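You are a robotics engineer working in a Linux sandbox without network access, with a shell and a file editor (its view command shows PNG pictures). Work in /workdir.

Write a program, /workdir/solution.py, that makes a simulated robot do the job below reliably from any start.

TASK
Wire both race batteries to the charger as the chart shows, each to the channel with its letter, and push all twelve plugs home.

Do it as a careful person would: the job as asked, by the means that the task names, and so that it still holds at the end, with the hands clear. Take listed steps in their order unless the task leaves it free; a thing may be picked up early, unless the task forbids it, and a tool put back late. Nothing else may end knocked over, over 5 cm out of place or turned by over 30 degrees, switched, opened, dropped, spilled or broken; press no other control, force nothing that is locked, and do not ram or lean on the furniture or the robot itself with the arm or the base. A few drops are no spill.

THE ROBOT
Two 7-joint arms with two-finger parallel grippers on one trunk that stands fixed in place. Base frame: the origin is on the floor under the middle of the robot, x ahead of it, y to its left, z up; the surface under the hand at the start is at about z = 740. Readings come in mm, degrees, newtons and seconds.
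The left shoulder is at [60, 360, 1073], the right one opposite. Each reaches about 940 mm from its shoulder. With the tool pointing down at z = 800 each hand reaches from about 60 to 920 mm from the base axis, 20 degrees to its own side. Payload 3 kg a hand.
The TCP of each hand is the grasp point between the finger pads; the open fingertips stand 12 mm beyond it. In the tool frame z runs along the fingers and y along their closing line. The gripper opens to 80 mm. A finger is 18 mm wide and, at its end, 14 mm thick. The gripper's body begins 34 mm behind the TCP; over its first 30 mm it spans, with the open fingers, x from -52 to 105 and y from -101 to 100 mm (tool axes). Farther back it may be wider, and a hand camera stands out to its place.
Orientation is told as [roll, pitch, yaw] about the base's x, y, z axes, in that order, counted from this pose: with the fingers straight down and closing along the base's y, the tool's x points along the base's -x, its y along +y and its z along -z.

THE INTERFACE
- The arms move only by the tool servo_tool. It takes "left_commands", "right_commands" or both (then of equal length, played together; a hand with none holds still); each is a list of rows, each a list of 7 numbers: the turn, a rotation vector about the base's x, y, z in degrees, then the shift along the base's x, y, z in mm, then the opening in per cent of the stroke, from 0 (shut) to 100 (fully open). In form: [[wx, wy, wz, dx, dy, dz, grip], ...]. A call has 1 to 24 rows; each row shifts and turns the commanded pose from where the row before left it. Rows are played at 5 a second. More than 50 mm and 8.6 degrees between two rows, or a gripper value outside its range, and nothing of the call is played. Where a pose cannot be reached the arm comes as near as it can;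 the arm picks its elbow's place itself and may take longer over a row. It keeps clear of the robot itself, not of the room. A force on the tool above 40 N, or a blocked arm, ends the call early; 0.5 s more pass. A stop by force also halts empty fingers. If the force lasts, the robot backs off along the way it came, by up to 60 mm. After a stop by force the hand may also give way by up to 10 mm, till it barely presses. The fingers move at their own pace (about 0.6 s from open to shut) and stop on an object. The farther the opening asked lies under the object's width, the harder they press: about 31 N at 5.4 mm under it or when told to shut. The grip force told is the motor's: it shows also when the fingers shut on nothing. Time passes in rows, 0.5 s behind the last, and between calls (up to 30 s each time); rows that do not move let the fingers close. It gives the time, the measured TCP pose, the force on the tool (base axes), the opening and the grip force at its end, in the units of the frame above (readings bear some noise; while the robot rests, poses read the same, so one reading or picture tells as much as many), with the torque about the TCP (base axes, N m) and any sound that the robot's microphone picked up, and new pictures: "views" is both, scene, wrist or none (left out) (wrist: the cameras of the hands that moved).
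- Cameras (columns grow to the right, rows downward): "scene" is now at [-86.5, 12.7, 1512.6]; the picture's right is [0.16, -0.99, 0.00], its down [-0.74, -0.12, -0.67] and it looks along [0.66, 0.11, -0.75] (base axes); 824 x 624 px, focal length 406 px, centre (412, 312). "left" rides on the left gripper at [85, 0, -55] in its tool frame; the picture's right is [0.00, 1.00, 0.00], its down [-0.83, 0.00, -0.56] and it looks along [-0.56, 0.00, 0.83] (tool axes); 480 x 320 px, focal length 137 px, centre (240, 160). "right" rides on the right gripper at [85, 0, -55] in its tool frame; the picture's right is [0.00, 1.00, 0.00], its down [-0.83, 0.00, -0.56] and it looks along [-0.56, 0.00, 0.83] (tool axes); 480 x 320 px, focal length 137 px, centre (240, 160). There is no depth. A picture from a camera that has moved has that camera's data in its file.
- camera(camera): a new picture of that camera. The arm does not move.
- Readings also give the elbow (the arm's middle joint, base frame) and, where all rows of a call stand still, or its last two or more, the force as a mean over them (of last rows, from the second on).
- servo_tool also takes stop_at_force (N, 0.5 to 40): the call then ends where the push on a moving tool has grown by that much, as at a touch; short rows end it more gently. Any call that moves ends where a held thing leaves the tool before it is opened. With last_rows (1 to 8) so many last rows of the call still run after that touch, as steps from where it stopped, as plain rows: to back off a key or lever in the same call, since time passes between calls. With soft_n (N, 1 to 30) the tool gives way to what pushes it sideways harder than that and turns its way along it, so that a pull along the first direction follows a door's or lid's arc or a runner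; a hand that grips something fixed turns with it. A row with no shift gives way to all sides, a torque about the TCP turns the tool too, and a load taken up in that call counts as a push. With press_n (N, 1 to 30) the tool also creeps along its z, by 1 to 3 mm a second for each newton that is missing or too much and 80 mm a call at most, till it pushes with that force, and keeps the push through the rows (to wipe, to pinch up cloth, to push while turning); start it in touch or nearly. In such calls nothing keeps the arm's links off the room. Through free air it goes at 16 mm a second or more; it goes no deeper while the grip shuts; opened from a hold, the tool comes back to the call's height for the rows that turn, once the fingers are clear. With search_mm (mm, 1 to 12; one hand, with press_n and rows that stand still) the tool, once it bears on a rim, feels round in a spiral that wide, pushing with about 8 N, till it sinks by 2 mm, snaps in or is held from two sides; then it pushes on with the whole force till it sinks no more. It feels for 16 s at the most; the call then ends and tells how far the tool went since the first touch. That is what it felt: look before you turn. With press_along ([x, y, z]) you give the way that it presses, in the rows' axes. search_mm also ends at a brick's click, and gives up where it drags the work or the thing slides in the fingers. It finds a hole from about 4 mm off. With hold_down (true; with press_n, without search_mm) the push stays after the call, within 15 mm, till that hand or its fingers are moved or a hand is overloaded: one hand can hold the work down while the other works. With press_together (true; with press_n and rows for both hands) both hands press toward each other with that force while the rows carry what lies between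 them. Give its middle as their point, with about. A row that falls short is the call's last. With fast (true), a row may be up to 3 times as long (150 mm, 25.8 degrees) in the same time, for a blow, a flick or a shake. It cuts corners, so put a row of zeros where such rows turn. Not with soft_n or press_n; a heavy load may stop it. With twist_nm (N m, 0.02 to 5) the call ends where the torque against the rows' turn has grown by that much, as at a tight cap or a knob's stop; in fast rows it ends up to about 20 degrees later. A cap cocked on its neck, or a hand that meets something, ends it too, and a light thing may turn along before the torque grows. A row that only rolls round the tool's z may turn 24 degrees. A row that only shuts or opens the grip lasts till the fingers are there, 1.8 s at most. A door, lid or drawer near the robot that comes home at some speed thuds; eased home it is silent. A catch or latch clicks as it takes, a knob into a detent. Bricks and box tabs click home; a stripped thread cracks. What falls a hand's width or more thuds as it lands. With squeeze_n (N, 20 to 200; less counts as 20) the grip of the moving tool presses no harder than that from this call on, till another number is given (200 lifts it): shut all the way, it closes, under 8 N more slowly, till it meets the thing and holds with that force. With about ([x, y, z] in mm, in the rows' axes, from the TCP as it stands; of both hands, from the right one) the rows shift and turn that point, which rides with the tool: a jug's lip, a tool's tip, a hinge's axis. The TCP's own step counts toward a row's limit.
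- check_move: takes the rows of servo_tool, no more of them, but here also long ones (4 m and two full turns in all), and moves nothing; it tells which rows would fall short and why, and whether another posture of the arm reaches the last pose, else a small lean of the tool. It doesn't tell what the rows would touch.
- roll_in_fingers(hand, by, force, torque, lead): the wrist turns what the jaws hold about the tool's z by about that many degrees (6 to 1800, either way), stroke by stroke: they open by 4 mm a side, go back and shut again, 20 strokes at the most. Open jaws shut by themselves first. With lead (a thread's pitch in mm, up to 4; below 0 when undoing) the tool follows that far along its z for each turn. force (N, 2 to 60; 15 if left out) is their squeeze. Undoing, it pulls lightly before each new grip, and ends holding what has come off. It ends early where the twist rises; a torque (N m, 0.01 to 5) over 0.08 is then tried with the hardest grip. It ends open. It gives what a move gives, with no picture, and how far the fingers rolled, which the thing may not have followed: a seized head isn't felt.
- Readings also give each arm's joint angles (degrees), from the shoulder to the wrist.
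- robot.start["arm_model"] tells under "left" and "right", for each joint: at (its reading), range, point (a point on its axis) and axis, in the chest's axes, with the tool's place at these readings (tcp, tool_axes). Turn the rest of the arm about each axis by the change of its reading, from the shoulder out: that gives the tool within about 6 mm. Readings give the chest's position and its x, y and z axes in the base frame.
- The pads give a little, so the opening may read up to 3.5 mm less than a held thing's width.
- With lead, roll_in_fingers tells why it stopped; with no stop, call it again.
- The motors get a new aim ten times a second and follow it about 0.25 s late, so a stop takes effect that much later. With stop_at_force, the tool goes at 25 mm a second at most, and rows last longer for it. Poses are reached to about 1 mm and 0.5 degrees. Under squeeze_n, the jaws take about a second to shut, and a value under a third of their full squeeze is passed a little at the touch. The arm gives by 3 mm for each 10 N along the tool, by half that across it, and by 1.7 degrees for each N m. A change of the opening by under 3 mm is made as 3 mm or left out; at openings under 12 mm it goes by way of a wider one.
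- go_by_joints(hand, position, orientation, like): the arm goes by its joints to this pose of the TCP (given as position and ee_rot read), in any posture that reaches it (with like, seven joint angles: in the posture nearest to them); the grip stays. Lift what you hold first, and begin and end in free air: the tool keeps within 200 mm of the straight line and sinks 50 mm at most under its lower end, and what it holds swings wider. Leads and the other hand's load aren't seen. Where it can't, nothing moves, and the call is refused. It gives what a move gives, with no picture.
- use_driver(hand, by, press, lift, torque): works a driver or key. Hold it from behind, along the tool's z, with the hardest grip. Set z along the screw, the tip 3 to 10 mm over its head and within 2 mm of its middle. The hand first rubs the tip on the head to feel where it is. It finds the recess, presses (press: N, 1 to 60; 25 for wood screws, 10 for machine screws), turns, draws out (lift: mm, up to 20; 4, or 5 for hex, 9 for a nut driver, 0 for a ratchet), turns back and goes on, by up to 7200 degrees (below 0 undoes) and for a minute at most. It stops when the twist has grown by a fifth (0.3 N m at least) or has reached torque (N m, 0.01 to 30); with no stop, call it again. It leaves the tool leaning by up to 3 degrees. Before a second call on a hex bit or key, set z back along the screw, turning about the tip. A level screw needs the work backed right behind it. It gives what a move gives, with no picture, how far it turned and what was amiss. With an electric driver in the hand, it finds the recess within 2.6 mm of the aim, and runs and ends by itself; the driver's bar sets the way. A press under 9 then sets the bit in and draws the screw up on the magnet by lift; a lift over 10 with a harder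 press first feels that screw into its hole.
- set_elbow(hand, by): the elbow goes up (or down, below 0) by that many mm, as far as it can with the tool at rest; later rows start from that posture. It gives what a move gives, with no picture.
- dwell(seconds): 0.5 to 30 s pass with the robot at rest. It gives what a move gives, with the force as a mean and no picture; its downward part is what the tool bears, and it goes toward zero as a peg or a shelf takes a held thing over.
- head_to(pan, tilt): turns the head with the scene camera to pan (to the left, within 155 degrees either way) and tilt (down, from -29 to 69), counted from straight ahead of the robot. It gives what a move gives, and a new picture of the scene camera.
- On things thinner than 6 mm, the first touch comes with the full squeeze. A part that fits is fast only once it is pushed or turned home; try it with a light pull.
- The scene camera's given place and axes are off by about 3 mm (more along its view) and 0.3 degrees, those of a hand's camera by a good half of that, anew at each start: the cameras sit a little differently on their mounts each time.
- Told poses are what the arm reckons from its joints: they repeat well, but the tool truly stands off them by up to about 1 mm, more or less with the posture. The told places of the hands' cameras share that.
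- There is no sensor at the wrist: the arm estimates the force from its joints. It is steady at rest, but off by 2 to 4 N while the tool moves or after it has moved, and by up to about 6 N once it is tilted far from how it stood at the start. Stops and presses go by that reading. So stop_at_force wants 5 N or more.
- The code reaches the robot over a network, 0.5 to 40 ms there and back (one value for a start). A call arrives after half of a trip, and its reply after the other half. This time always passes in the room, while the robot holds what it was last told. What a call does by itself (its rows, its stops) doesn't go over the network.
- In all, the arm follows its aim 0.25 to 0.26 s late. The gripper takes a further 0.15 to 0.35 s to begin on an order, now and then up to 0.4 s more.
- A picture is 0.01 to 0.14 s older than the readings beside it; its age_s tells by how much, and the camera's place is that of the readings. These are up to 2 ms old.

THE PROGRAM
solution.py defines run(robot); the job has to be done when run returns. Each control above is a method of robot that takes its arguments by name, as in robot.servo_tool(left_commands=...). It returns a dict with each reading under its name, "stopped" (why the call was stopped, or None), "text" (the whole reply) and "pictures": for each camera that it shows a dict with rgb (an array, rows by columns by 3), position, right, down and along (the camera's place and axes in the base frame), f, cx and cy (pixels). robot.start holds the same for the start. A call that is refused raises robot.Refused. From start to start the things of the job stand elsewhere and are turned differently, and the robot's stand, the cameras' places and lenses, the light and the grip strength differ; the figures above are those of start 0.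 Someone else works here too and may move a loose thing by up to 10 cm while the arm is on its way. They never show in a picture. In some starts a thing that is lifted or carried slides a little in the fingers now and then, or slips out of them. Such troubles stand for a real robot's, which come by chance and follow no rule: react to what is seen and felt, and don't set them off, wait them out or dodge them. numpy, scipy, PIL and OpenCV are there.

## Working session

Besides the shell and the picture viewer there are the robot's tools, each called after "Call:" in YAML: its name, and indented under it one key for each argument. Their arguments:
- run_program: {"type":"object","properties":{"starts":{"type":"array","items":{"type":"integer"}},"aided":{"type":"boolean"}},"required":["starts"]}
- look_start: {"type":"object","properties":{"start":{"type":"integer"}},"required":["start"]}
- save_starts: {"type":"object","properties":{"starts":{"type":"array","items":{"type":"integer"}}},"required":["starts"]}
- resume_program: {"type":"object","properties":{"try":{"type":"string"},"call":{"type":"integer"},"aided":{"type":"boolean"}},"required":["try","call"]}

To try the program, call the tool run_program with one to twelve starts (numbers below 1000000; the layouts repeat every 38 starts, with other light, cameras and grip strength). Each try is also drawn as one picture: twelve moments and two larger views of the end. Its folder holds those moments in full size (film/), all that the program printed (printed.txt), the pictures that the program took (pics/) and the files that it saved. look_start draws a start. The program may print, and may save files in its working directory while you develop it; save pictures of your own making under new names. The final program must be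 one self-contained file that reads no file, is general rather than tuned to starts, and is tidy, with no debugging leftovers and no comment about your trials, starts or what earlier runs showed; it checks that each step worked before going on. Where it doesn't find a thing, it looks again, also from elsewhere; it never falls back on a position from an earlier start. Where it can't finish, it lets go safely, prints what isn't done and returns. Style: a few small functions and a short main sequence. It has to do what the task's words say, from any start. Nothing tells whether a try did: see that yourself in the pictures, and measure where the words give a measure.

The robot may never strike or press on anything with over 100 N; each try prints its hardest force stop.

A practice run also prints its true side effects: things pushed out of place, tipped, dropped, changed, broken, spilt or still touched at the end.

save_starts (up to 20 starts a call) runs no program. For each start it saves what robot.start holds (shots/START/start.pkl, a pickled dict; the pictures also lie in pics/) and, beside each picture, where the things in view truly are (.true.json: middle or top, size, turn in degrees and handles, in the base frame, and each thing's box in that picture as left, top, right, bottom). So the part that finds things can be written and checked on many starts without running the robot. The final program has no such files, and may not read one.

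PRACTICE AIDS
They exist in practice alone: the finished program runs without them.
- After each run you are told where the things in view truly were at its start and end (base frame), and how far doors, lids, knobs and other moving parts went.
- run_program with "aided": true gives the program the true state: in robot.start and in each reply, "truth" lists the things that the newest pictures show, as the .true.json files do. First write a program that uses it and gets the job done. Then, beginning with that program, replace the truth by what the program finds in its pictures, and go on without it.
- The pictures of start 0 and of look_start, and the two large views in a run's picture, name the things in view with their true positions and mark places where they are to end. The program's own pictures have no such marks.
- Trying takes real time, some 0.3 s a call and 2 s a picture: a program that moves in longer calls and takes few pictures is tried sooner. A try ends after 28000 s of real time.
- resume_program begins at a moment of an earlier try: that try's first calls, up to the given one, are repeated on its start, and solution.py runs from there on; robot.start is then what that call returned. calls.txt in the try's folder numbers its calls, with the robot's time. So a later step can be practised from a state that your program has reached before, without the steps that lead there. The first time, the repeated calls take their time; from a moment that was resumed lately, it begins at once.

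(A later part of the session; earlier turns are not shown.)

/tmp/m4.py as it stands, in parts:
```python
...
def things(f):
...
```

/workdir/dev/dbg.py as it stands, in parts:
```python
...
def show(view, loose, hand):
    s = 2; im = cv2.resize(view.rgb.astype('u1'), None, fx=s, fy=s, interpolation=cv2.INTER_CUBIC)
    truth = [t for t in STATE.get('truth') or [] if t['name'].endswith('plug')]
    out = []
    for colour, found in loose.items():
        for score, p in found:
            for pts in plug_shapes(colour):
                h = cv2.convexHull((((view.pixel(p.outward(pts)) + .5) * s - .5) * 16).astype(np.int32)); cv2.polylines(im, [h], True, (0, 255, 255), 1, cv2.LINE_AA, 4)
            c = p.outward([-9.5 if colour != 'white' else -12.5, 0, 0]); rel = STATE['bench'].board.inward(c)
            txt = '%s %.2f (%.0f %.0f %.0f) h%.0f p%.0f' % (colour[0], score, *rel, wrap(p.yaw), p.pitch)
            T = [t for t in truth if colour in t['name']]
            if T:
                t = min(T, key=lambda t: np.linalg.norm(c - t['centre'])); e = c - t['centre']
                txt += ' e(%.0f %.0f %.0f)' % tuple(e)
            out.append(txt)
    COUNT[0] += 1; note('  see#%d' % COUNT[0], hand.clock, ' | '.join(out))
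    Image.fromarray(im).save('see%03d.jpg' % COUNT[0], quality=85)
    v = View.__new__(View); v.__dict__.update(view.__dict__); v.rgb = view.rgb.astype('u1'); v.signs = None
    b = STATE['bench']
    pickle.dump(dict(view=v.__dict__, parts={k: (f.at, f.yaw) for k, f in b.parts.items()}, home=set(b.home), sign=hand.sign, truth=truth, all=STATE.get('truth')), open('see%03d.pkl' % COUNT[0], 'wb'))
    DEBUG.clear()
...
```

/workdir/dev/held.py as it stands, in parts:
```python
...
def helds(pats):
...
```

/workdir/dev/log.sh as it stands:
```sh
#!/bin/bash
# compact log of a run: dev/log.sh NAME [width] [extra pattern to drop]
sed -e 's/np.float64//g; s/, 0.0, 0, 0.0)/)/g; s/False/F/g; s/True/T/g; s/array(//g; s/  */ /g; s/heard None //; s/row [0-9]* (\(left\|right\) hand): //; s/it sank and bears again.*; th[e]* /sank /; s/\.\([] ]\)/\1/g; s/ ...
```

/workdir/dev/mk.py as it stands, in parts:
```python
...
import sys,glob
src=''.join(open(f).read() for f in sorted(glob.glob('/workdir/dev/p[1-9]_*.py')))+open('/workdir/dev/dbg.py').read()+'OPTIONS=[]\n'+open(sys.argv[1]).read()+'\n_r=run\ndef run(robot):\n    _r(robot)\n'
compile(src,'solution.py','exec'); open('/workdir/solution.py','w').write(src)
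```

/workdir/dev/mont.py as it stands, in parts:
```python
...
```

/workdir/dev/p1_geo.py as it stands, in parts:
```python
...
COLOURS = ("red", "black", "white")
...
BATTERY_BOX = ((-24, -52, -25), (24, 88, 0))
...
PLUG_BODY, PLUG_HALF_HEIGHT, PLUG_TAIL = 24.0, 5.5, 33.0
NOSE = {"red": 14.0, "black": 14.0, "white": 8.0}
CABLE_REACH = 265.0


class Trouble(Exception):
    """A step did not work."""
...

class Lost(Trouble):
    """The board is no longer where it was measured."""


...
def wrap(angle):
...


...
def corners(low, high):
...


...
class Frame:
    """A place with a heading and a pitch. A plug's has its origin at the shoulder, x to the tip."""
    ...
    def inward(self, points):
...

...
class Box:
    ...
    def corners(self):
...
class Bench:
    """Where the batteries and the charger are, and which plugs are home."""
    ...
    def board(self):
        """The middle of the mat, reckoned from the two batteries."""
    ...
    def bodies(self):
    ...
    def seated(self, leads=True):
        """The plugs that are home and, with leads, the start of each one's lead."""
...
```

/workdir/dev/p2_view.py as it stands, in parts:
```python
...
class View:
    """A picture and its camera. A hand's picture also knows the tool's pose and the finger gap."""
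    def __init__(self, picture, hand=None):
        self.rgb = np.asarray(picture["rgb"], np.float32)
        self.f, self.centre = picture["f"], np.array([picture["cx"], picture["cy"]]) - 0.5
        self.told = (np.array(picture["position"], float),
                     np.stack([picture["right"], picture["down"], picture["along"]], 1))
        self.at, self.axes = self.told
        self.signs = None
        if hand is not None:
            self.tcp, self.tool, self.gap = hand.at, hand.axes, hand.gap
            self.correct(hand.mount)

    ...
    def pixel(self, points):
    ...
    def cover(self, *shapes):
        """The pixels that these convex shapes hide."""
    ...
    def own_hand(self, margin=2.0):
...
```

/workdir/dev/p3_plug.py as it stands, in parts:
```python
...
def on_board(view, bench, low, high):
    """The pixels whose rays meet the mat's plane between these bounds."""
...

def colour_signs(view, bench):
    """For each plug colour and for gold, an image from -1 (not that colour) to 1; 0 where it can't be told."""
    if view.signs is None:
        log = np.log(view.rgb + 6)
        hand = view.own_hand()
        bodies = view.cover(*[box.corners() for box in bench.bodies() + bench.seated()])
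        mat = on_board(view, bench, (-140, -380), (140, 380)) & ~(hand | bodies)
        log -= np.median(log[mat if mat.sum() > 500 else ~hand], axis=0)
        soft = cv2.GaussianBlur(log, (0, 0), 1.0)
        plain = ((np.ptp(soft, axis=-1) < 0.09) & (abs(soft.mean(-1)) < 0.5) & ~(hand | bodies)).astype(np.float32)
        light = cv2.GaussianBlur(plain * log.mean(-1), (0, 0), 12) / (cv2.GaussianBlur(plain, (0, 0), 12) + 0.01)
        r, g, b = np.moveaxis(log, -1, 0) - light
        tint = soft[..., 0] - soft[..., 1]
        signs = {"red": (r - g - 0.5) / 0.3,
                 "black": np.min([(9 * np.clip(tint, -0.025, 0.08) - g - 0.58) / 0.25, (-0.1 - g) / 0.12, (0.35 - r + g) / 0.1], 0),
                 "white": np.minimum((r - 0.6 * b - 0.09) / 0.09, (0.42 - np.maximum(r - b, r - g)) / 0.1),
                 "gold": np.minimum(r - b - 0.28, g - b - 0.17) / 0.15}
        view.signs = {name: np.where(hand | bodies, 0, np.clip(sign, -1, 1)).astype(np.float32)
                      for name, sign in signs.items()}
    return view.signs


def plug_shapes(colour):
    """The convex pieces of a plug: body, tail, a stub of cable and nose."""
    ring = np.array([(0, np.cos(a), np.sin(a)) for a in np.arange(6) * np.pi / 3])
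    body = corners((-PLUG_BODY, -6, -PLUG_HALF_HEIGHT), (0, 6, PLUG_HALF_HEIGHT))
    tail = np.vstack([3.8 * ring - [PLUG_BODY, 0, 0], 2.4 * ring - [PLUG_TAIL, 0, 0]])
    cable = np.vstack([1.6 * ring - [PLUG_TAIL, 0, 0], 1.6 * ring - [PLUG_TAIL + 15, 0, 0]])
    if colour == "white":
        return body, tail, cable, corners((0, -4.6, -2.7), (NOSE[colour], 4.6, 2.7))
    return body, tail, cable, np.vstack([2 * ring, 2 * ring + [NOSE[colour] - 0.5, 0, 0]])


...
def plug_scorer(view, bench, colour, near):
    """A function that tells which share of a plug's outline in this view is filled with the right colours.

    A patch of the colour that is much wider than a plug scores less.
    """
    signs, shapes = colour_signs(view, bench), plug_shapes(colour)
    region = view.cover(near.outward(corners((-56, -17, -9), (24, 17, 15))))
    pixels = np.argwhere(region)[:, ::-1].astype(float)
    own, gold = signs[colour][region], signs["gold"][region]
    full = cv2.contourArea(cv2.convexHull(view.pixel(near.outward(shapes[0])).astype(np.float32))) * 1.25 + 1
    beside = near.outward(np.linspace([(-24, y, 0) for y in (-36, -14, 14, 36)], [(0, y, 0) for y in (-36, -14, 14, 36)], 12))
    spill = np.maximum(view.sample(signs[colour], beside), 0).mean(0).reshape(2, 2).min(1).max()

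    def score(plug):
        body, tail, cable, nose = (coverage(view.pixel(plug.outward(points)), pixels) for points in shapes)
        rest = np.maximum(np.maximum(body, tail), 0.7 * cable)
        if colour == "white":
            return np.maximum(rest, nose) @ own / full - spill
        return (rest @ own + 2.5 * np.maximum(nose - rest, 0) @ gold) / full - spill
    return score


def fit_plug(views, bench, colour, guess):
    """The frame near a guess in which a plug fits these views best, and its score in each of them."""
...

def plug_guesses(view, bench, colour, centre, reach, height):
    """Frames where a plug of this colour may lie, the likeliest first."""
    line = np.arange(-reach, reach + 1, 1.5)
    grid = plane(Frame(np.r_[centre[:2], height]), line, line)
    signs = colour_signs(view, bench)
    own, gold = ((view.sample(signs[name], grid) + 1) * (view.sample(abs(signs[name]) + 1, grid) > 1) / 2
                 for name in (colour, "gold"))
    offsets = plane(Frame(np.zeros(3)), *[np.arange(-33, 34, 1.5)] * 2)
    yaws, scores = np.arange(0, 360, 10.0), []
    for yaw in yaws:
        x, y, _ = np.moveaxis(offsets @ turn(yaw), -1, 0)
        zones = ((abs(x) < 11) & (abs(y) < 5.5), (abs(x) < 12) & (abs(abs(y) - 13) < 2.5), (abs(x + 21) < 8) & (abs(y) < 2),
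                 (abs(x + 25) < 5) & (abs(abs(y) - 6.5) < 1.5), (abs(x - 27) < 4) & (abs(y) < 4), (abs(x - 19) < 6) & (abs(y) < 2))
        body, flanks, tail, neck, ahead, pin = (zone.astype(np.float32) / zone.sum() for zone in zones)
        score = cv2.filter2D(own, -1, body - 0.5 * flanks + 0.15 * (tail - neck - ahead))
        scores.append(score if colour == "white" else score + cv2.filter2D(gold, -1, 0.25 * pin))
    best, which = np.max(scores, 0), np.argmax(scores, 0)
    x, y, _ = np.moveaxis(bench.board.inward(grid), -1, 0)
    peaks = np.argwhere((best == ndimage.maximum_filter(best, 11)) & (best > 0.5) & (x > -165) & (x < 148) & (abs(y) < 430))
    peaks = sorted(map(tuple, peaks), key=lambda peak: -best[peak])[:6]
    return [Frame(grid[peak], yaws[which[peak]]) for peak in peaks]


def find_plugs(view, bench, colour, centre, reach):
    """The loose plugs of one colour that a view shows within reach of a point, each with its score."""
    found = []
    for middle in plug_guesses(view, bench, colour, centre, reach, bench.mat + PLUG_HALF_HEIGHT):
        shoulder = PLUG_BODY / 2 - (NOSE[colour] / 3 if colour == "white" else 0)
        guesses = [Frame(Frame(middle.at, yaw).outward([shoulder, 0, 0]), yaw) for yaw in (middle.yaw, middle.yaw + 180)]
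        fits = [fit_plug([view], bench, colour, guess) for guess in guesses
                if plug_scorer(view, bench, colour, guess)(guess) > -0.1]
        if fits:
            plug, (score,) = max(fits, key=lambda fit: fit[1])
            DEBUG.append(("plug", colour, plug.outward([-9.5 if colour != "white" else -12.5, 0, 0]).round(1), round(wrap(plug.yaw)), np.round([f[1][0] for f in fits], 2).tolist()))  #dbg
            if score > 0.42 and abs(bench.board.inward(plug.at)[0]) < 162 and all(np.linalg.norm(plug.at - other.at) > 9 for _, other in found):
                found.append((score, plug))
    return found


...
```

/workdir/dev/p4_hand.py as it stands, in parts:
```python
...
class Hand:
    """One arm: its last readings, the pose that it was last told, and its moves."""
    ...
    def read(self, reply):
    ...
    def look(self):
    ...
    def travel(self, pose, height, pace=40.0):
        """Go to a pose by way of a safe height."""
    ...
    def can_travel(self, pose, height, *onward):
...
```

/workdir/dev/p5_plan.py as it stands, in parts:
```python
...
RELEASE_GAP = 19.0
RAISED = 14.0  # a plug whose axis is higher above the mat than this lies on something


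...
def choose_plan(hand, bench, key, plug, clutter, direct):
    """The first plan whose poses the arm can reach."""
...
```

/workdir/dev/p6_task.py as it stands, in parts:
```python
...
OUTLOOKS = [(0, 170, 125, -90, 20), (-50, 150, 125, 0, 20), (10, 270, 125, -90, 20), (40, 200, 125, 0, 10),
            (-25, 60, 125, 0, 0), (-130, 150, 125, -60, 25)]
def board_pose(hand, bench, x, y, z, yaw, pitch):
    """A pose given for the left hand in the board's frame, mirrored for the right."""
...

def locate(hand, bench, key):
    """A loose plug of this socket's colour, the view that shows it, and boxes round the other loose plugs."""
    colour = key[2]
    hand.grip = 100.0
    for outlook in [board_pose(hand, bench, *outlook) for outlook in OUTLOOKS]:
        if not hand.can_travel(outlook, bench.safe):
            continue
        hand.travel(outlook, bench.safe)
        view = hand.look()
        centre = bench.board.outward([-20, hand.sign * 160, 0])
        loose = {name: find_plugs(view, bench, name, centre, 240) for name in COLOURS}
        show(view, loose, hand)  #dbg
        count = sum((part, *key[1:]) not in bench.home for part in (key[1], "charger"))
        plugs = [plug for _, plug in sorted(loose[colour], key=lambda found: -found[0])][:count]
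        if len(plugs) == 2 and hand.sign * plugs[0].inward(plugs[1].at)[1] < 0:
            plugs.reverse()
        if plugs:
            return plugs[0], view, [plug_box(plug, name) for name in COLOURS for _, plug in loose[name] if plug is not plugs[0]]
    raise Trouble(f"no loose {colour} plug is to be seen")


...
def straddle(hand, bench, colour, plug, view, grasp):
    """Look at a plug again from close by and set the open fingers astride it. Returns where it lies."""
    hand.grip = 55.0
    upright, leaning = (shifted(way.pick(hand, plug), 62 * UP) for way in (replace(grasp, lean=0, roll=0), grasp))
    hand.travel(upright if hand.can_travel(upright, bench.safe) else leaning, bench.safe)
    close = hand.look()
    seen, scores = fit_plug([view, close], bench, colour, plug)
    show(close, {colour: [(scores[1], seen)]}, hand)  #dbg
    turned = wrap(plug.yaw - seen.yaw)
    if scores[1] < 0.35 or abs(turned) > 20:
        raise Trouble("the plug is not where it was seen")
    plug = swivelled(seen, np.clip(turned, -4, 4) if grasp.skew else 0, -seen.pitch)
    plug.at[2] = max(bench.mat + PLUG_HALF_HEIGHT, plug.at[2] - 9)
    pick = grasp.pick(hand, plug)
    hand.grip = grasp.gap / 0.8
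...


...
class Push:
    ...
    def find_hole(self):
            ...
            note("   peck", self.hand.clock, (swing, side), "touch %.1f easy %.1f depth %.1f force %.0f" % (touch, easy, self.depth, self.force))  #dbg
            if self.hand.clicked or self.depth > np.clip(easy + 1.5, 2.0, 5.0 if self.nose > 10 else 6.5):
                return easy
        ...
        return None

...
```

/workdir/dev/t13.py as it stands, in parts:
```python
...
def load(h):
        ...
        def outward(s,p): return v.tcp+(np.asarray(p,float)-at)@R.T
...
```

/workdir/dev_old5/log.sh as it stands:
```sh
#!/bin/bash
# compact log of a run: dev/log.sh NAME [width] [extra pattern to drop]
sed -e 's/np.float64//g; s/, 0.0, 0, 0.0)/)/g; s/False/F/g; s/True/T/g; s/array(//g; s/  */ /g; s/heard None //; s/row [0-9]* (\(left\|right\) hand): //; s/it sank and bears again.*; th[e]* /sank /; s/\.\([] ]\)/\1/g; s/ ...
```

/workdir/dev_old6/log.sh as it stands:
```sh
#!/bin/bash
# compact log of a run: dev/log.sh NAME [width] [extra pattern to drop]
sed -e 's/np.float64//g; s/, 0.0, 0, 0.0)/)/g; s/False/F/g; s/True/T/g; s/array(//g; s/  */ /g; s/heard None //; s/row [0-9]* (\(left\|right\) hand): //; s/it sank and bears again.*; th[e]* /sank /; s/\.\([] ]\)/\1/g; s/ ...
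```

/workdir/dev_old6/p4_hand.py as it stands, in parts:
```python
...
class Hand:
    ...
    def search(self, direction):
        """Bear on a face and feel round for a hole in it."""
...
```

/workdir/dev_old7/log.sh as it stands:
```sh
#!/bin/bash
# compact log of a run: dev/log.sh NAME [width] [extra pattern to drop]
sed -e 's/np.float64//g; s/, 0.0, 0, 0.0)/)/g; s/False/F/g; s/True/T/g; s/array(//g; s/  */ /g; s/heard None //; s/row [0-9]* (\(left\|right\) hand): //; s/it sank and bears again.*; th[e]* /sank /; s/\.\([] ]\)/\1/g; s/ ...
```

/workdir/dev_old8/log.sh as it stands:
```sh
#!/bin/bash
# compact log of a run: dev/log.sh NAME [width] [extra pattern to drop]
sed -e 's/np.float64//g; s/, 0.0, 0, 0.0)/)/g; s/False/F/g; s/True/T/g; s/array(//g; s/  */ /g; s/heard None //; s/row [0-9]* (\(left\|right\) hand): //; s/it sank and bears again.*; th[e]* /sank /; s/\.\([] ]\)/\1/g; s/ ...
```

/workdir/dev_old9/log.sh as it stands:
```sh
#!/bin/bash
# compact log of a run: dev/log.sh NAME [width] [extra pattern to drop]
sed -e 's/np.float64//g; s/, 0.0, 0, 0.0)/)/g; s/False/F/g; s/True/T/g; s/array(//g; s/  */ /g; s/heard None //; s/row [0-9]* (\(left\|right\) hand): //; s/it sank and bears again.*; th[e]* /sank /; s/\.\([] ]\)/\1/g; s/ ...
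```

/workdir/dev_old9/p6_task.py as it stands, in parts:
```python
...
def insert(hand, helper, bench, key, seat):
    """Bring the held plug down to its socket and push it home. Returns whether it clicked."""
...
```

```bash
cd /workdir; dev/log.sh $(ls runs | tail -1) 150 'lettering\|bottom'
```

```text
 held: [1 0 -8] tilt 113 yaw -90.0
 droop 0.31
the plug has slid in the fingers
 lay down at 90
follow 936.3 1 [0 -0.1 0 ] 0.0
 see#3 942.4 b 1.03 (35 -250 5) h-41 e(1 -1 -3) | b 1.04 (34 -177 5) h36 e(-0 -2 0)
plan ('charger', 'B', 'black') (7, F) [31 -60 32] 0 F
 see#4 948.5 b 0.92 (34 -176 4) h36 e(0 -1 -1)
 gripped 954.3 11.3 [0.3 -0 0.6] 0
 held: [1 1 1] tilt 90 yaw -90.0
 droop 1.04
 peck 977.6 (0, 0) touch 9.0 easy 9.6 depth 13.5 force 8
 pushed 977.6 T [-0.5 0.2 -0.7] 11.3
follow 993.6 1 [-0.1 -0.2 0 ] -0.0
 see#7 998.0 b 0.94 (-38 -183 5) h-92 e(-0 -0 -3)
plan ('B', 'B', 'black') (15, F) [-86 -132 25] -90 F
 see#8 1008.0 b 0.77 (-37 -184 7) h-95 p19 e(1 -1 -1)
 gripped 1013.9 11.5 [2.6 0 4.8] 15
 held: [0 1 0] tilt 17 yaw 166.0
 droop 1.61
 peck 1034.8 (0, 0) touch 0.7 easy 0.8 depth 2.6 force 24
 regrip 1034.8 2.6 24
 regrip 1056.0 17.2 32
 regrip 1075.1 16.5 31
 pushed 1092.8 F [4.2 4.2 -3.2] 12.7
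 held: [0 -16 -0] tilt 90 yaw -178.0
black plug of battery B: the plug sticks before it is home
follow 1108.3 1 [-0 -0.2 0 ] 0.0
 see#13 1118.3 b 0.63 (-87 -162 5) h-130 e(1 -3 -25)
plan ('B', 'B', 'black') (0, T, 0, 15, -22) [-60 -220 6] -64 T
 see#14 1126.4 b 0.01 (-88 -159 19) h-131 p-14 e(0 -1 -11)
black plug of battery B: the plug is not where it was seen
follow 1136.1 1 [0.2 -0 0 ] 0.0
 see#17 1146.2 b 0.64 (-86 -161 5) h-131 e(2 -3 -25)
plan ('B', 'B', 'black') (0, T, 0, 15, -22) [-60 -220 6] -64 T
 see#18 1154.2 b 0.00 (-87 -159 20) h-132 p-12 e(1 -1 -10)
black plug of battery B: the plug is not where it was seen
follow 1164.2 1 [0.1 -0.1 0 ] 0.0
 see#21 1174.3 b 0.69 (-87 -162 6) h-131 e(1 -4 -25)
plan ('B', 'B', 'black') (0, T, 0, 15, -22) [-60 -220 6] -64 T
 see#22 1182.3 b 0.01 (-88 -159 19) h-132 p-15 e(1 -1 -11)
black plug of battery B: the plug is not where it was seen
follow 1192.0 1 [0 0.2 0 ] -0.0
 see#25 1202.0 b 0.64 (-87 -161 6) h-130 e(1 -3 -25)
plan ('B', 'B', 'black') (0, T, 0, 15, -22) [-60 -220 6] -64 T
 see#26 1209.8 b 0.00 (-88 -159 20) h-131 p-12 e(1 -0 -11)
black plug of battery B: the plug is not where it was seen
follow 1219.1 1 [0.1 -0.2 0 ] 0.0
 see#29 1229.0 b 0.70 (-87 -162 6) h-130 e(1 -4 -25)
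plan ('B', 'B', 'black') (0, T, 0, 15, -22) [-60 -220 6] -64 T
 see#30 1237.0 b 0.01 (-88 -159 20) h-130 p-11 e(1 -1 -10)
black plug of battery B: the plug is not where it was seen
follow 1246.2 1 [0 -0.2 0 ] 0.0
 see#33 1256.3 b 0.69 (-87 -161 5) h-131 e(2 -3 -25)
plan ('B', 'B', 'black') (0, T, 0, 15, -22) [-60 -220 6] -64 T
 see#34 1264.2 b 0.00 (-87 -159 19) h-131 p-15 e(1 -1 -12)
black plug of battery B: the plug is not where it was seen
follow 1273.7 1 [0 -0.1 0 ] -0.0
 see#37 1283.9 b 0.69 (-87 -161 6) h-130 e(1 -3 -25)
plan ('B', 'B', 'black') (0, T, 0, 15, -22) [-60 -220 6] -64 T
 see#38 1291.6 b 0.00 (-88 -159 20) h-131 p-12 e(0 -1 -10)
black plug of battery B: the plug is not where it was seen
follow 1301.0 1 [0.3 -0.1 0 ] -0.0
 see#41 1311.0 b 0.67 (-86 -161 6) h-130 e(2 -3 -25)
plan ('B', 'B', 'black') (0, T, 0, 15, -22) [-60 -220 6] -64 T
 see#42 1319.4 b 0.00 (-87 -159 19) h-131 p-15 e(1 -1 -12)
black plug of battery B: the plug is not where it was seen
follow 1328.9 1 [-0.1 -0 0 ] -0.0
 see#45 1339.1 b 0.66 (-87 -161 6) h-129 e(1 -3 -25)
plan ('B', 'B', 'black') (0, T, 0, 15, -22) [-60 -220 6] -64 T
 see#46 1346.7 b 0.02 (-88 -159 20) h-130 p-11 e(0 -1 -10)
black plug of battery B: the plug is not where it was seen
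follow 1356.0 1 [0.1 -0 0 ] -0.0
 see#49 1365.8 b 0.69 (-87 -161 5) h-131 e(1 -3 -25)
plan ('B', 'B', 'black') (0, T, 0, 15, -22) [-60 -220 6] -64 T
 see#50 1374.0 b 0.00 (-87 -159 19) h-132 p-14 e(1 -1 -11)
black plug of battery B: the plug is not where it was seen
follow 1383.5 1 [0.3 -0.3 0 ] 0.0
 see#53 1393.6 b 0.69 (-87 -161 6) h-131 e(2 -3 -25)
plan ('B', 'B', 'black') (0, T, 0, 15, -22) [-60 -220 6] -64 T
 see#54 1402.0 b -0.00 (-87 -159 19) h-132 p-15 e(1 -1 -12)
black plug of battery B: the plug is not where it was seen
follow 1411.6 1 [-0.2 -0 0 ] -0.0
 see#57 1421.7 b 0.65 (-86 -161 6) h-131 e(2 -3 -25)
plan ('B', 'B', 'black') (0, T, 0, 15, -22) [-60 -220 6] -64 T
 see#58 1429.8 b 0.00 (-87 -159 19) h-132 p-15 e(1 -1 -12)
black plug of battery B: the plug is not where it was seen
follow 1439.2 1 [0.1 -0.1 0 ] 0.0
 see#61 1449.5 b 0.69 (-88 -162 6) h-129 e(1 -3 -25)
plan ('B', 'B', 'black') (0, T, 0, 15, -22) [-60 -220 6] -64 T
 see#62 1457.8 b 0.00 (-89 -159 21) h-128 p-10 e(-0 -1 -9)
black plug of battery B: the plug is not where it was seen
follow 1467.1 1 [0 -0.1 0 ] -0.0
 see#65 1477.5 b 0.69 (-87 -161 6) h-130 e(1 -3 -25)
plan ('B', 'B', 'black') (0, T, 0, 15, -22) [-60 -220 6] -64 T
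 see#66 1485.8 b 0.00 (-88 -159 21) h-130 p-9 e(0 -1 -9)
black plug of battery B: the plug is not where it was seen
[('B', 'B', 'black')] 
```

```bash
cd /workdir; cat > dev/t17.py <<'E'
import glob,re
R=[];P=[]
for run in sorted(glob.glob('runs/03[5-9]_*')+glob.glob('runs/04[0-3]_*')):
    L=open(run+'/printed.txt').read().splitlines(); key=None
    for i,l in enumerate(L):
        m=re.search(r"plan \('(\w+)', '(.)', '(\w+)'\)",l)
        if m: key=m.groups()
        if l.startswith('   gripped'):
            p=int(l.split()[-1])
            if p:
                held=next((x for x in L[i:i+4] if 'held' in x),''); out=next((x for x in L[i:] if 'pushed' in x or 'plug of' in x),'')
                see=re.search(r' p(-?\d+)',L[i-1]); n=0
                for x in L[i:]:
                    if 'pushed' in x or 'plug of' in x: break
                    n+='peck' in x
                P.append((p,run[5:],key[0][0]+key[2][0],see and see.group(1),held[19:].replace('  ',' '),n,'True' in out))
        if l.startswith('   peck') and 'regrip' in L[i+1] and key[0]!='charger':
            m=re.search(r'touch (\S+) easy (\S+) depth (\S+) force (\S+)',l); out=next(x for x in L[i:] if 'pushed' in x)
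            held=next(x for x in L[i::-1] if 'held' in x)
            R.append((float(m.group(3)),float(m.group(2)),m.group(1),run[5:],key[0][0]+key[2][0],re.search(r'tilt (\d+)',held).group(1) if 'tilt' in held else '', 'True' in out))
for r in sorted(R)[:22]: print(r)
print(len(R))
for p in sorted(P): print(p)
E
python3 dev/t17.py; python3 dev/mont.py v/m.png 2 0.8 - runs/043_start111/see00[789].jpg runs/043_start111/see014.jpg
```

```text
Traceback (most recent call last):
  File "/workdir/dev/t17.py", line 9, in <module>
    p=int(l.split()[-1])
ValueError: invalid literal for int() with base 10: '0.4]'
```

View /workdir/v/m.png

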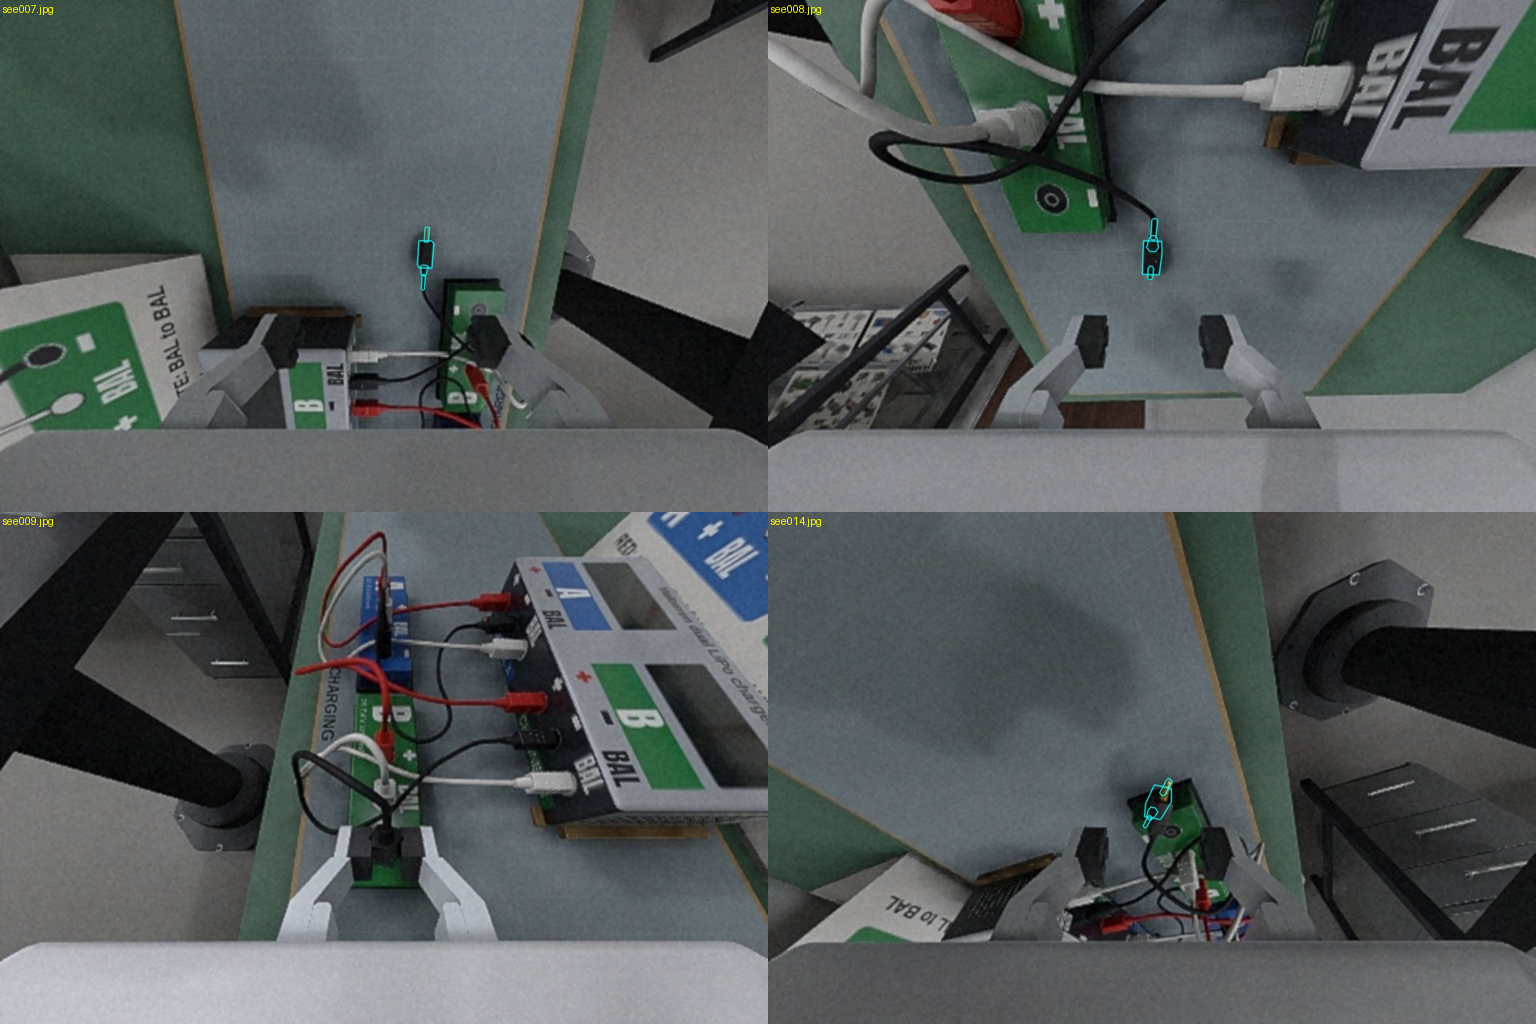

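```bash
cd /workdir; sed -i "s/p=int(l.split()\[-1\])/p=0 if l.strip().endswith(']') else int(l.split()[-1])/" dev/t17.py; python3 dev/t17.py
```

```text
(0.1, -0.2, '-2.4', '037_start28', 'Ar', '4', False)
(2.5, -0.0, '-0.1', '041_start100', 'Bw', '1', True)
(2.6, 0.8, '0.7', '043_start111', 'Bb', '17', False)
(4.2, 1.9, '1.4', '039_start35', 'Bw', '89', True)
(5.4, 3.3, '1.7', '041_start95', 'Ab', '8', True)
(5.4, 4.5, '4.4', '039_start18', 'Bw', '0', False)
(6.0, 5.3, '-0.4', '041_start111', 'Ar', '7', True)
(6.1, 3.6, '0.4', '041_start100', 'Bb', '8', True)
(6.1, 5.5, '2.7', '039_start18', 'Ab', '6', True)
(6.1, 5.7, '3.2', '039_start24', 'Br', '5', True)
(6.5, 4.2, '-3.3', '041_start105', 'Bb', '5', True)
(6.6, 5.1, '-1.5', '041_start109', 'Ar', '6', True)
(6.7, 6.6, '6.6', '037_start28', 'Aw', '13', False)
(6.8, 4.9, '4.2', '037_start26', 'Bb', '10', True)
(7.6, 5.5, '4.6', '039_start24', 'Ab', '8', True)
(7.8, 5.0, '4.5', '039_start22', 'Br', '8', True)
(7.8, 5.0, '5.0', '039_start23', 'Bb', '7', True)
(7.8, 6.3, '0.4', '037_start32', 'Ar', '6', True)
(8.0, 5.5, '3.3', '041_start95', 'Ar', '4', True)
(8.1, 6.4, '3.6', '041_start109', 'Bb', '5', True)
(8.4, 7.1, '1.6', '039_start37', 'Ab', '6', True)
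(8.5, 6.6, '6.1', '037_start25', 'Br', '4', True)
41
(4, '039_start18', 'Ab', '4', ' [ 1. -0. -2.] tilt 6 yaw -1.0', 2, True)
(4, '039_start19', 'Aw', '4', ' [ 0. -1. -2.] tilt 6 yaw 1.0', 1, True)
(4, '039_start23', 'Bb', '4', ' [ 0. 2. -0.] tilt 7 yaw 178.0', 1, True)
(4, '039_start24', 'Ab', '4', ' [ 0. -2. 0.] tilt 8 yaw -4.0', 1, True)
(4, '039_start35', 'Bb', '4', ' [0. 0. 1.] tilt 5 yaw 179.0', 1, True)
(4, '041_start100', 'Bb', '4', ' [-0. -0. 0.] tilt 8 yaw 179.0', 1, True)
(4, '041_start113', 'Bb', '4', ' [-0. 0. 1.] tilt 5 yaw -180.0', 1, True)
(5, '041_start109', 'Ab', '5', ' [0. 0. 2.] tilt 0 yaw -3.0', 1, True)
(5, '041_start95', 'Ab', '5', ' [-0. -0. -2.] tilt 8 yaw -2.0', 1, True)
(6, '039_start19', 'Ab', '6', ' [-0. -0. 0.] tilt 2 yaw 1.0', 1, True)
(7, '039_start20', 'Ab', '7', ' [ 0. -0. 1.] tilt 1 yaw -1.0', 1, True)
(7, '041_start113', 'Ab', '7', ' [0. 0. 1.] tilt 2 yaw 1.0', 1, True)
(8, '039_start22', 'Ab', '8', ' [-1. -1. 0.] tilt 3 yaw 1.0', 1, True)
(8, '041_start101', 'Ab', '8', ' [ 0. -0. 1.] tilt 3 yaw 5.0', 1, True)
(8, '041_start93', 'Ab', '8', ' [1. 1. 1.] tilt 5 yaw 1.0', 1, True)
(10, '041_start110', 'Ab', '10', ' [0. 0. 1.] tilt 5 yaw -5.0', 1, True)
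(11, '039_start23', 'Ab', '11', ' [ 0. -2. 5.] tilt 8 yaw -5.0', 1, True)
(11, '039_start24', 'Br', '11', ' [ 0. 0. -1.] tilt 5 yaw 171.0', 2, True)
(11, '041_start111', 'Ab', '11', ' [-1. -1. 2.] tilt 5 yaw 0.0', 1, True)
(15, '039_start19', 'Ar', '15', ' [-0. 0. -1.] tilt 2 yaw -1.0', 9, False)
(15, '039_start19', 'Ar', '21', 'rd None row 1 (left hand): the held thing left the tool; the commanded pose is now [651.4 167.9 836.1] [ 1.4 -2.7 -0.8]', 0, False)
(15, '039_start19', 'Ar', '22', 'rd None row 3 (left hand): the held thing left the tool; the commanded pose is now [664.8 162.9 835.6] [ 1.3 -2. -1.8]', 0, False)
(15, '039_start24', 'cr', '19', ' [-1. 0. -0.] tilt 88 yaw -90.0', 1, True)
(15, '039_start34', 'Ar', '22', ' [ 0. 1. -1.] tilt 2 yaw 7.0', 1, True)
(15, '043_start111', 'Bb', '19', ' [0. 1. 0.] tilt 17 yaw 166.0', 1, False)
```

```bash
cd /workdir; cat > dev/t18.py <<'E'
import sys; sys.path.insert(0,'/workdir/dev')
__name__='x'
exec(open('/workdir/dev/t13.py').read())
H+=helds(['043_*'])
from PIL import Image, ImageDraw
sel=[h for h in H if h['key'][0]!='charger' and h['key'][2]=='black' and h['tilt']>=8][-4:]+[h for h in H if h['key'][0]!='charger' and h['key'][2]=='black' and h['tilt']==3][:2]
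W=Image.new('RGB',(3*420,2*420))
for k,h in enumerate(sel):
    v,p=load(h); c=v.pixel(p.outward([-24,0,0])).round().astype(int); s=6
    im=cv2.resize(np.clip(v.rgb[c[1]-35:c[1]+35,c[0]-35:c[0]+35]*2,0,255).astype('u1'),None,fx=s,fy=s,interpolation=cv2.INTER_CUBIC)
    for pts in (corners((-24,-6,-5.5),(-24,6,5.5)),corners((0,-6,-5.5),(0,6,5.5))):
        q=((v.pixel(p.outward(pts))-c+35+.5)*s).astype(np.int32); cv2.polylines(im,[cv2.convexHull(q)],True,(0,255,255),1)
    im=Image.fromarray(im); ImageDraw.Draw(im).text((2,2),'%s L%d+%d %s t%d'%(h['run'][-11:],h['lean'],h['pitch'],h['e'],h['tilt']),fill='yellow'); W.paste(im,(k%3*420,k//3*420))
W.save('/workdir/v/m.png')
E
python3 dev/t18.py
```

```text
(no output)
```

View /workdir/v/m.png

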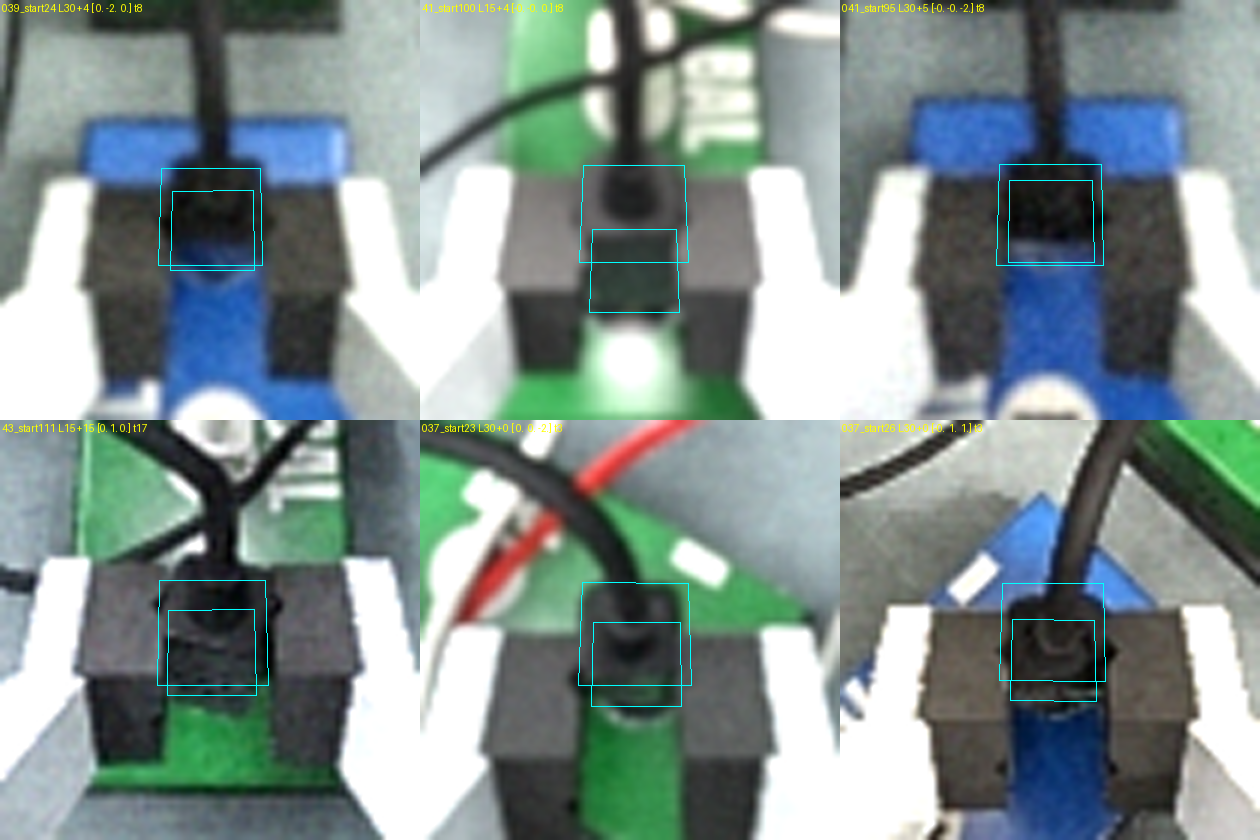

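```bash
cd /workdir; python3 - <<'E'
def sub(f,a,b):
    s=open(f).read(); assert s.count(a)==1,(f,a,s.count(a)); open(f,'w').write(s.replace(a,b))
sub('dev/p1_geo.py','''class Lost(Trouble):''','''class Aloft(Trouble):
    """A plug that was taken to lie on the mat may lie higher."""


class Lost(Trouble):''')
sub('dev/p1_geo.py','''CABLE_REACH = 265.0
''','''CABLE_REACH = 265.0
RAISED = 14.0  # a plug whose axis is higher above the mat than this lies on something
''')
sub('dev/p5_plan.py','''RAISED = 14.0  # a plug whose axis is higher above the mat than this lies on something
''','')
f='dev/p3_plug.py'
s=open(f).read()
a=s.index('def colour_signs'); b=s.index('def plug_shapes')
s=s[:a]+'''def plain_signs(view, bench, hidden):
    """For each plug colour and for gold, an image from -1 (not that colour) to 1, judged against the mat."""
    log = np.log(view.rgb + 6)
    mat = on_board(view, bench, (-140, -380), (140, 380)) & ~hidden
    log -= np.median(log[mat if mat.sum() > 500 else ~hidden], axis=0)
    soft = cv2.GaussianBlur(log, (0, 0), 1.0)
    plain = ((np.ptp(soft, axis=-1) < 0.09) & (abs(soft.mean(-1)) < 0.5) & ~hidden).astype(np.float32)
    light = cv2.GaussianBlur(plain * log.mean(-1), (0, 0), 12) / (cv2.GaussianBlur(plain, (0, 0), 12) + 0.01)
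    r, g, b = np.moveaxis(log, -1, 0) - light
    tint = soft[..., 0] - soft[..., 1]
    signs = {"red": (r - g - 0.5) / 0.3,
             "black": np.min([(9 * np.clip(tint, -0.025, 0.08) - g - 0.58) / 0.25, (-0.1 - g) / 0.12, (0.35 - r + g) / 0.1], 0),
             "white": np.minimum((r - 0.6 * b - 0.09) / 0.09, (0.42 - np.maximum(r - b, r - g)) / 0.1),
             "gold": np.minimum(r - b - 0.28, g - b - 0.17) / 0.15}
    return {name: np.clip(sign, -1, 1).astype(np.float32) for name, sign in signs.items()}


def colour_signs(view, bench, height):
    """The plain signs, but 0 where a loose plug at this height could not be told from other things."""
    raised = height > bench.mat + RAISED
    if raised not in view.signs:
        always = view.own_hand() | view.cover(*[box.corners() for box in bench.seated()])
        hidden = always | view.cover(*[box.corners() for box in bench.bodies()])
        signs = plain_signs(view, bench, hidden)
        if raised:
            hidden &= always | ~view.cover(*[Box(bench.parts[letter], *BATTERY_BOX).corners() for letter in "AB"])
        view.signs[raised] = {name: sign * ~hidden for name, sign in signs.items()}
    return view.signs[raised]


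'''+s[b:]
open(f,'w').write(s)
sub(f,'colour_signs(view, bench), plug_shapes','colour_signs(view, bench, near.at[2]), plug_shapes')
sub(f,'    signs = colour_signs(view, bench)\n','    signs = colour_signs(view, bench, height)\n')
sub(f,'''def find_plugs(view, bench, colour, centre, reach):
    """The loose plugs of one colour that a view shows within reach of a point, each with its score."""
    found = []
    for middle in plug_guesses(view, bench, colour, centre, reach, bench.mat + PLUG_HALF_HEIGHT):''','''def find_plugs(view, bench, colour, centre, reach):
    """The loose plugs of one colour that a view shows within reach of a point and at its height, each with its score."""
    found = []
    for middle in plug_guesses(view, bench, colour, centre, reach):''')
sub(f,'def plug_guesses(view, bench, colour, centre, reach, height):','def plug_guesses(view, bench, colour, centre, reach):')
sub(f,'Frame(np.r_[centre[:2], height])','Frame(centre)')
sub(f,'colour_signs(view, bench, height)\n    own','colour_signs(view, bench, centre[2])\n    own')
sub('dev/p2_view.py','self.signs = None','self.signs = {}')
sub('dev/dbg.py','v.signs = None','v.signs = {}')
E
cat dev/off.py; grep -n "signs" dev/*.py | grep -v "^dev/p[0-9]" | cut -c1-140
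```

```text
import sys,json,glob,pickle,time,types,os
import numpy as np
from PIL import Image
np.set_printoptions(suppress=True,precision=1,linewidth=200)
DEBUG=[]; OPT={}
for f in sorted(glob.glob('/workdir/dev/p[1-3]*.py')): exec(compile(open(f).read(),f,'exec'))
CAMAX=np.stack([[0,1,0],[-.8278,0,-.561],[-.561,0,.8278]],1)
def vload(path,gap=80,mount=None):
    c=json.load(open(path.replace('.png','.json'))); c['rgb']=np.array(Image.open(path).convert('RGB'))
    if 'scene' in path: return View(c)
    ax=np.stack([c['right'],c['down'],c['along']],1)@CAMAX.T
    return View(c,types.SimpleNamespace(at=np.array(c['position'])-ax@[85,0,-55],axes=ax,gap=gap,mount=np.zeros(6) if mount is None else mount))
def dump():
    for d in DEBUG: print('  ',*d)
    DEBUG.clear()
def draw(view,plugs,s=2):
    im=cv2.resize(view.rgb.astype('u1'),None,fx=s,fy=s,interpolation=cv2.INTER_CUBIC)
    for colour,p in plugs:
        for pts in plug_shapes(colour):
            h=cv2.convexHull((((view.pixel(p.outward(pts))+.5)*s-.5)*16).astype(np.int32)); cv2.polylines(im,[h],True,(0,255,255),1,cv2.LINE_AA,4)
    return im
dev/dbg.py:26:    v = View.__new__(View); v.__dict__.update(view.__dict__); v.rgb = view.rgb.astype('u1'); v.signs = {}
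```

```bash
cd /workdir; python3 - <<'E'
def sub(f,a,b):
    s=open(f).read(); assert s.count(a)==1,(f,a,s.count(a)); open(f,'w').write(s.replace(a,b))
sub('dev/p3_plug.py','''~view.cover(*[Box(bench.parts[letter], *BATTERY_BOX).corners() for letter in "AB"])''','''~view.cover(*[bench.parts[letter].outward(corners(*BATTERY_BOX) * [1, 1, 0]) for letter in "AB"])''')
f='dev/p6_task.py'
s=open(f).read()
a=s.index('def locate'); b=s.index('        show(view, loose, hand)')
s=s[:a]+'''def locate(hand, bench, key, aloft):
    """A loose plug of this socket's colour, the view that shows it, and boxes round the other loose plugs.

    It is sought on the mat and then on the battery or, with aloft, there first.
    """
    colour = key[2]
    mat = bench.board.outward([-20, hand.sign * 160, PLUG_HALF_HEIGHT]), 240
    battery = bench.parts[key[1]].outward([0, 18, PLUG_HALF_HEIGHT]), 100
    outlooks = [board_pose(hand, bench, *outlook) for outlook in OUTLOOKS]
    hand.grip = 100.0
    for area, outlook in itertools.product((battery, mat) if aloft else (mat, battery), outlooks):
        if not hand.can_travel(outlook, bench.safe):
            continue
        hand.travel(outlook, bench.safe)
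        view = hand.look()
        loose = {name: find_plugs(view, bench, name, *(area if name == colour else mat)) for name in COLOURS}
'''+s[b:]
open(f,'w').write(s)
sub(f,'locate(hand, bench, key)\n','locate(hand, bench, key, aloft=isinstance(last, Aloft))\n')
sub(f,'''        raise Trouble("the plug is not where it was seen")''','''        raise (Aloft if plug.at[2] < bench.mat + RAISED else Trouble)("the plug is not where it was seen")''')
sub(f,'''            if self.hand.clicked or self.depth > np.clip(easy + 1.5, 2.0, 5.0 if self.nose > 10 else 6.5):''','''            if self.hand.clicked or self.depth > np.clip(easy + 1.5, *((4.0, 5.0) if self.nose > 10 else (2.0, 6.5))):''')
E
cat > dev/t19.py <<'E'
exec(open('/workdir/dev/off.py').read())
for f in ('p4_hand','p5_plan'): exec(open(f'/workdir/dev/{f}.py').read())
def note(*a): pass
def pk(path):
    d=pickle.load(open(path,'rb')); v=View.__new__(View); v.__dict__.update(d['view']); v.rgb=v.rgb.astype('f4'); v.signs={}
    return v,Bench({k:Frame(*x) for k,x in d['parts'].items()},d['home']),d
def top(v,b,letter,c):
    return [(round(s,2),b.board.inward(p.outward([-9.5,0,0])).round().tolist(),round(wrap(p.yaw))) for s,p in find_plugs(v,b,c,b.parts[letter].outward([0,18,5.5]),100)]
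if __name__=='__main__':
  for n in (12,13,14):
    v,b,d=pk('runs/043_start111/see%03d.pkl'%n); print(n,top(v,b,'B','black'),[b.board.inward(t['centre']).round() for t in d['truth'] if 'black' in t['name']][-1:])
  v,b,d=pk('runs/043_start111/see013.pkl'); s,p=max(find_plugs(v,b,'black',b.parts['B'].outward([0,18,5.5]),100),key=lambda f:f[0]); v2,_,_=pk('runs/043_start111/see014.pkl')
  q,sc=fit_plug([v,v2],b,'black',p); print(b.board.inward(q.outward([-9.5,0,0])),q.yaw,q.pitch,sc)
  h=Hand.__new__(Hand); h.sign=-1; h.reaches=lambda *p:True; h.aim=np.zeros(6)
  pl=choose_plan(h,b,('B','B','black'),p,[],True); print(pl.grasp,b.board.inward(pl.goal.at),pl.goal.yaw,pl.detour)
  import re
  for run in ('041_start100','041_start93','041_start109'):
    L=open(f'runs/{run}/printed.txt').read().splitlines()
    for i,l in enumerate(L):
        m=re.match(r"plan \('(.)', '(.)', '(\w+)'\)",l)
        if m:
            n=int(re.search(r'see#(\d+)',next(x for x in L[i::-1] if 'see#' in x)).group(1)); v,b,d=pk(f'runs/{run}/see{n:03d}.pkl')
            r=top(v,b,m.group(2),m.group(3))
            if r: print(run,n,m.group(2,3),r,'mat',[b.board.inward(p.at).round().tolist() for s,p in find_plugs(v,b,m.group(3),b.board.outward([-20,d['sign']*160,5.5]),240)])
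E
python3 dev/t19.py
```

```text
12 [] [array([ 21., -59.,  32.])]
13 [(np.float64(0.53), [-88.0, -159.0, 30.0], -133)] [array([ -88., -158.,   30.])]
14 [] [array([ 21., -59.,  32.])]
[ -88.  -158.9   28.8] 230.03640553266396 13.624626974640861 [np.float64(0.5188116071412595), np.float64(0.25401103705344685)]
Grasp(lean=-15, flip=True, roll=0, skew=0, back=0) [ -60.  -220.     5.5] -64.4733033183316 True
041_start100 14 ('A', 'white') [(np.float64(0.65), [6.0, 166.0, 30.0], 37)] mat [[16.0, 164.0, 6.0]]
041_start100 25 ('A', 'red') [(np.float64(0.53), [-20.0, 180.0, 30.0], 5)] mat [[-12.0, 174.0, 6.0]]
041_start100 45 ('B', 'white') [(np.float64(0.54), [-69.0, -111.0, 31.0], -97)] mat [[49.0, -194.0, 5.0]]
041_start100 48 ('B', 'white') [(np.float64(0.61), [-69.0, -111.0, 30.0], -96)] mat [[49.0, -229.0, 6.0]]
041_start93 17 ('A', 'white') [(np.float64(0.65), [6.0, 163.0, 30.0], 35)] mat [[16.0, 159.0, 5.0]]
041_start93 37 ('B', 'red') [(np.float64(0.54), [11.0, -153.0, 30.0], -32)] mat [[21.0, -147.0, 5.0]]
041_start93 48 ('B', 'white') [(np.float64(0.6), [-69.0, -89.0, 30.0], 93)] mat [[57.0, -193.0, 5.0]]
041_start93 51 ('B', 'white') [(np.float64(0.52), [-68.0, -95.0, 30.0], 94)] mat [[48.0, -227.0, 5.0]]
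041_start109 9 ('A', 'black') [(np.float64(0.61), [-163.0, 102.0, 31.0], -82)] mat [[89.0, 249.0, 5.0]]
041_start109 17 ('A', 'white') [(np.float64(0.61), [6.0, 163.0, 30.0], 36)] mat [[16.0, 160.0, 5.0]]
041_start109 37 ('B', 'red') [(np.float64(0.59), [11.0, -155.0, 30.0], -32)] mat [[22.0, -150.0, 6.0]]
041_start109 48 ('B', 'white') [(np.float64(0.66), [-69.0, -88.0, 31.0], 94), (np.float64(0.58), [-68.0, -107.0, 31.0], -91)] mat [[52.0, -195.0, 5.0]]
041_start109 51 ('B', 'white') [(np.float64(0.7), [-69.0, -88.0, 30.0], 90), (np.float64(0.61), [-69.0, -108.0, 31.0], -91)] mat [[48.0, -228.0, 5.0]]
041_start109 59 ('B', 'black') [(np.float64(0.77), [-153.0, -145.0, 31.0], 101)] mat [[36.0, -181.0, 5.0]]
```

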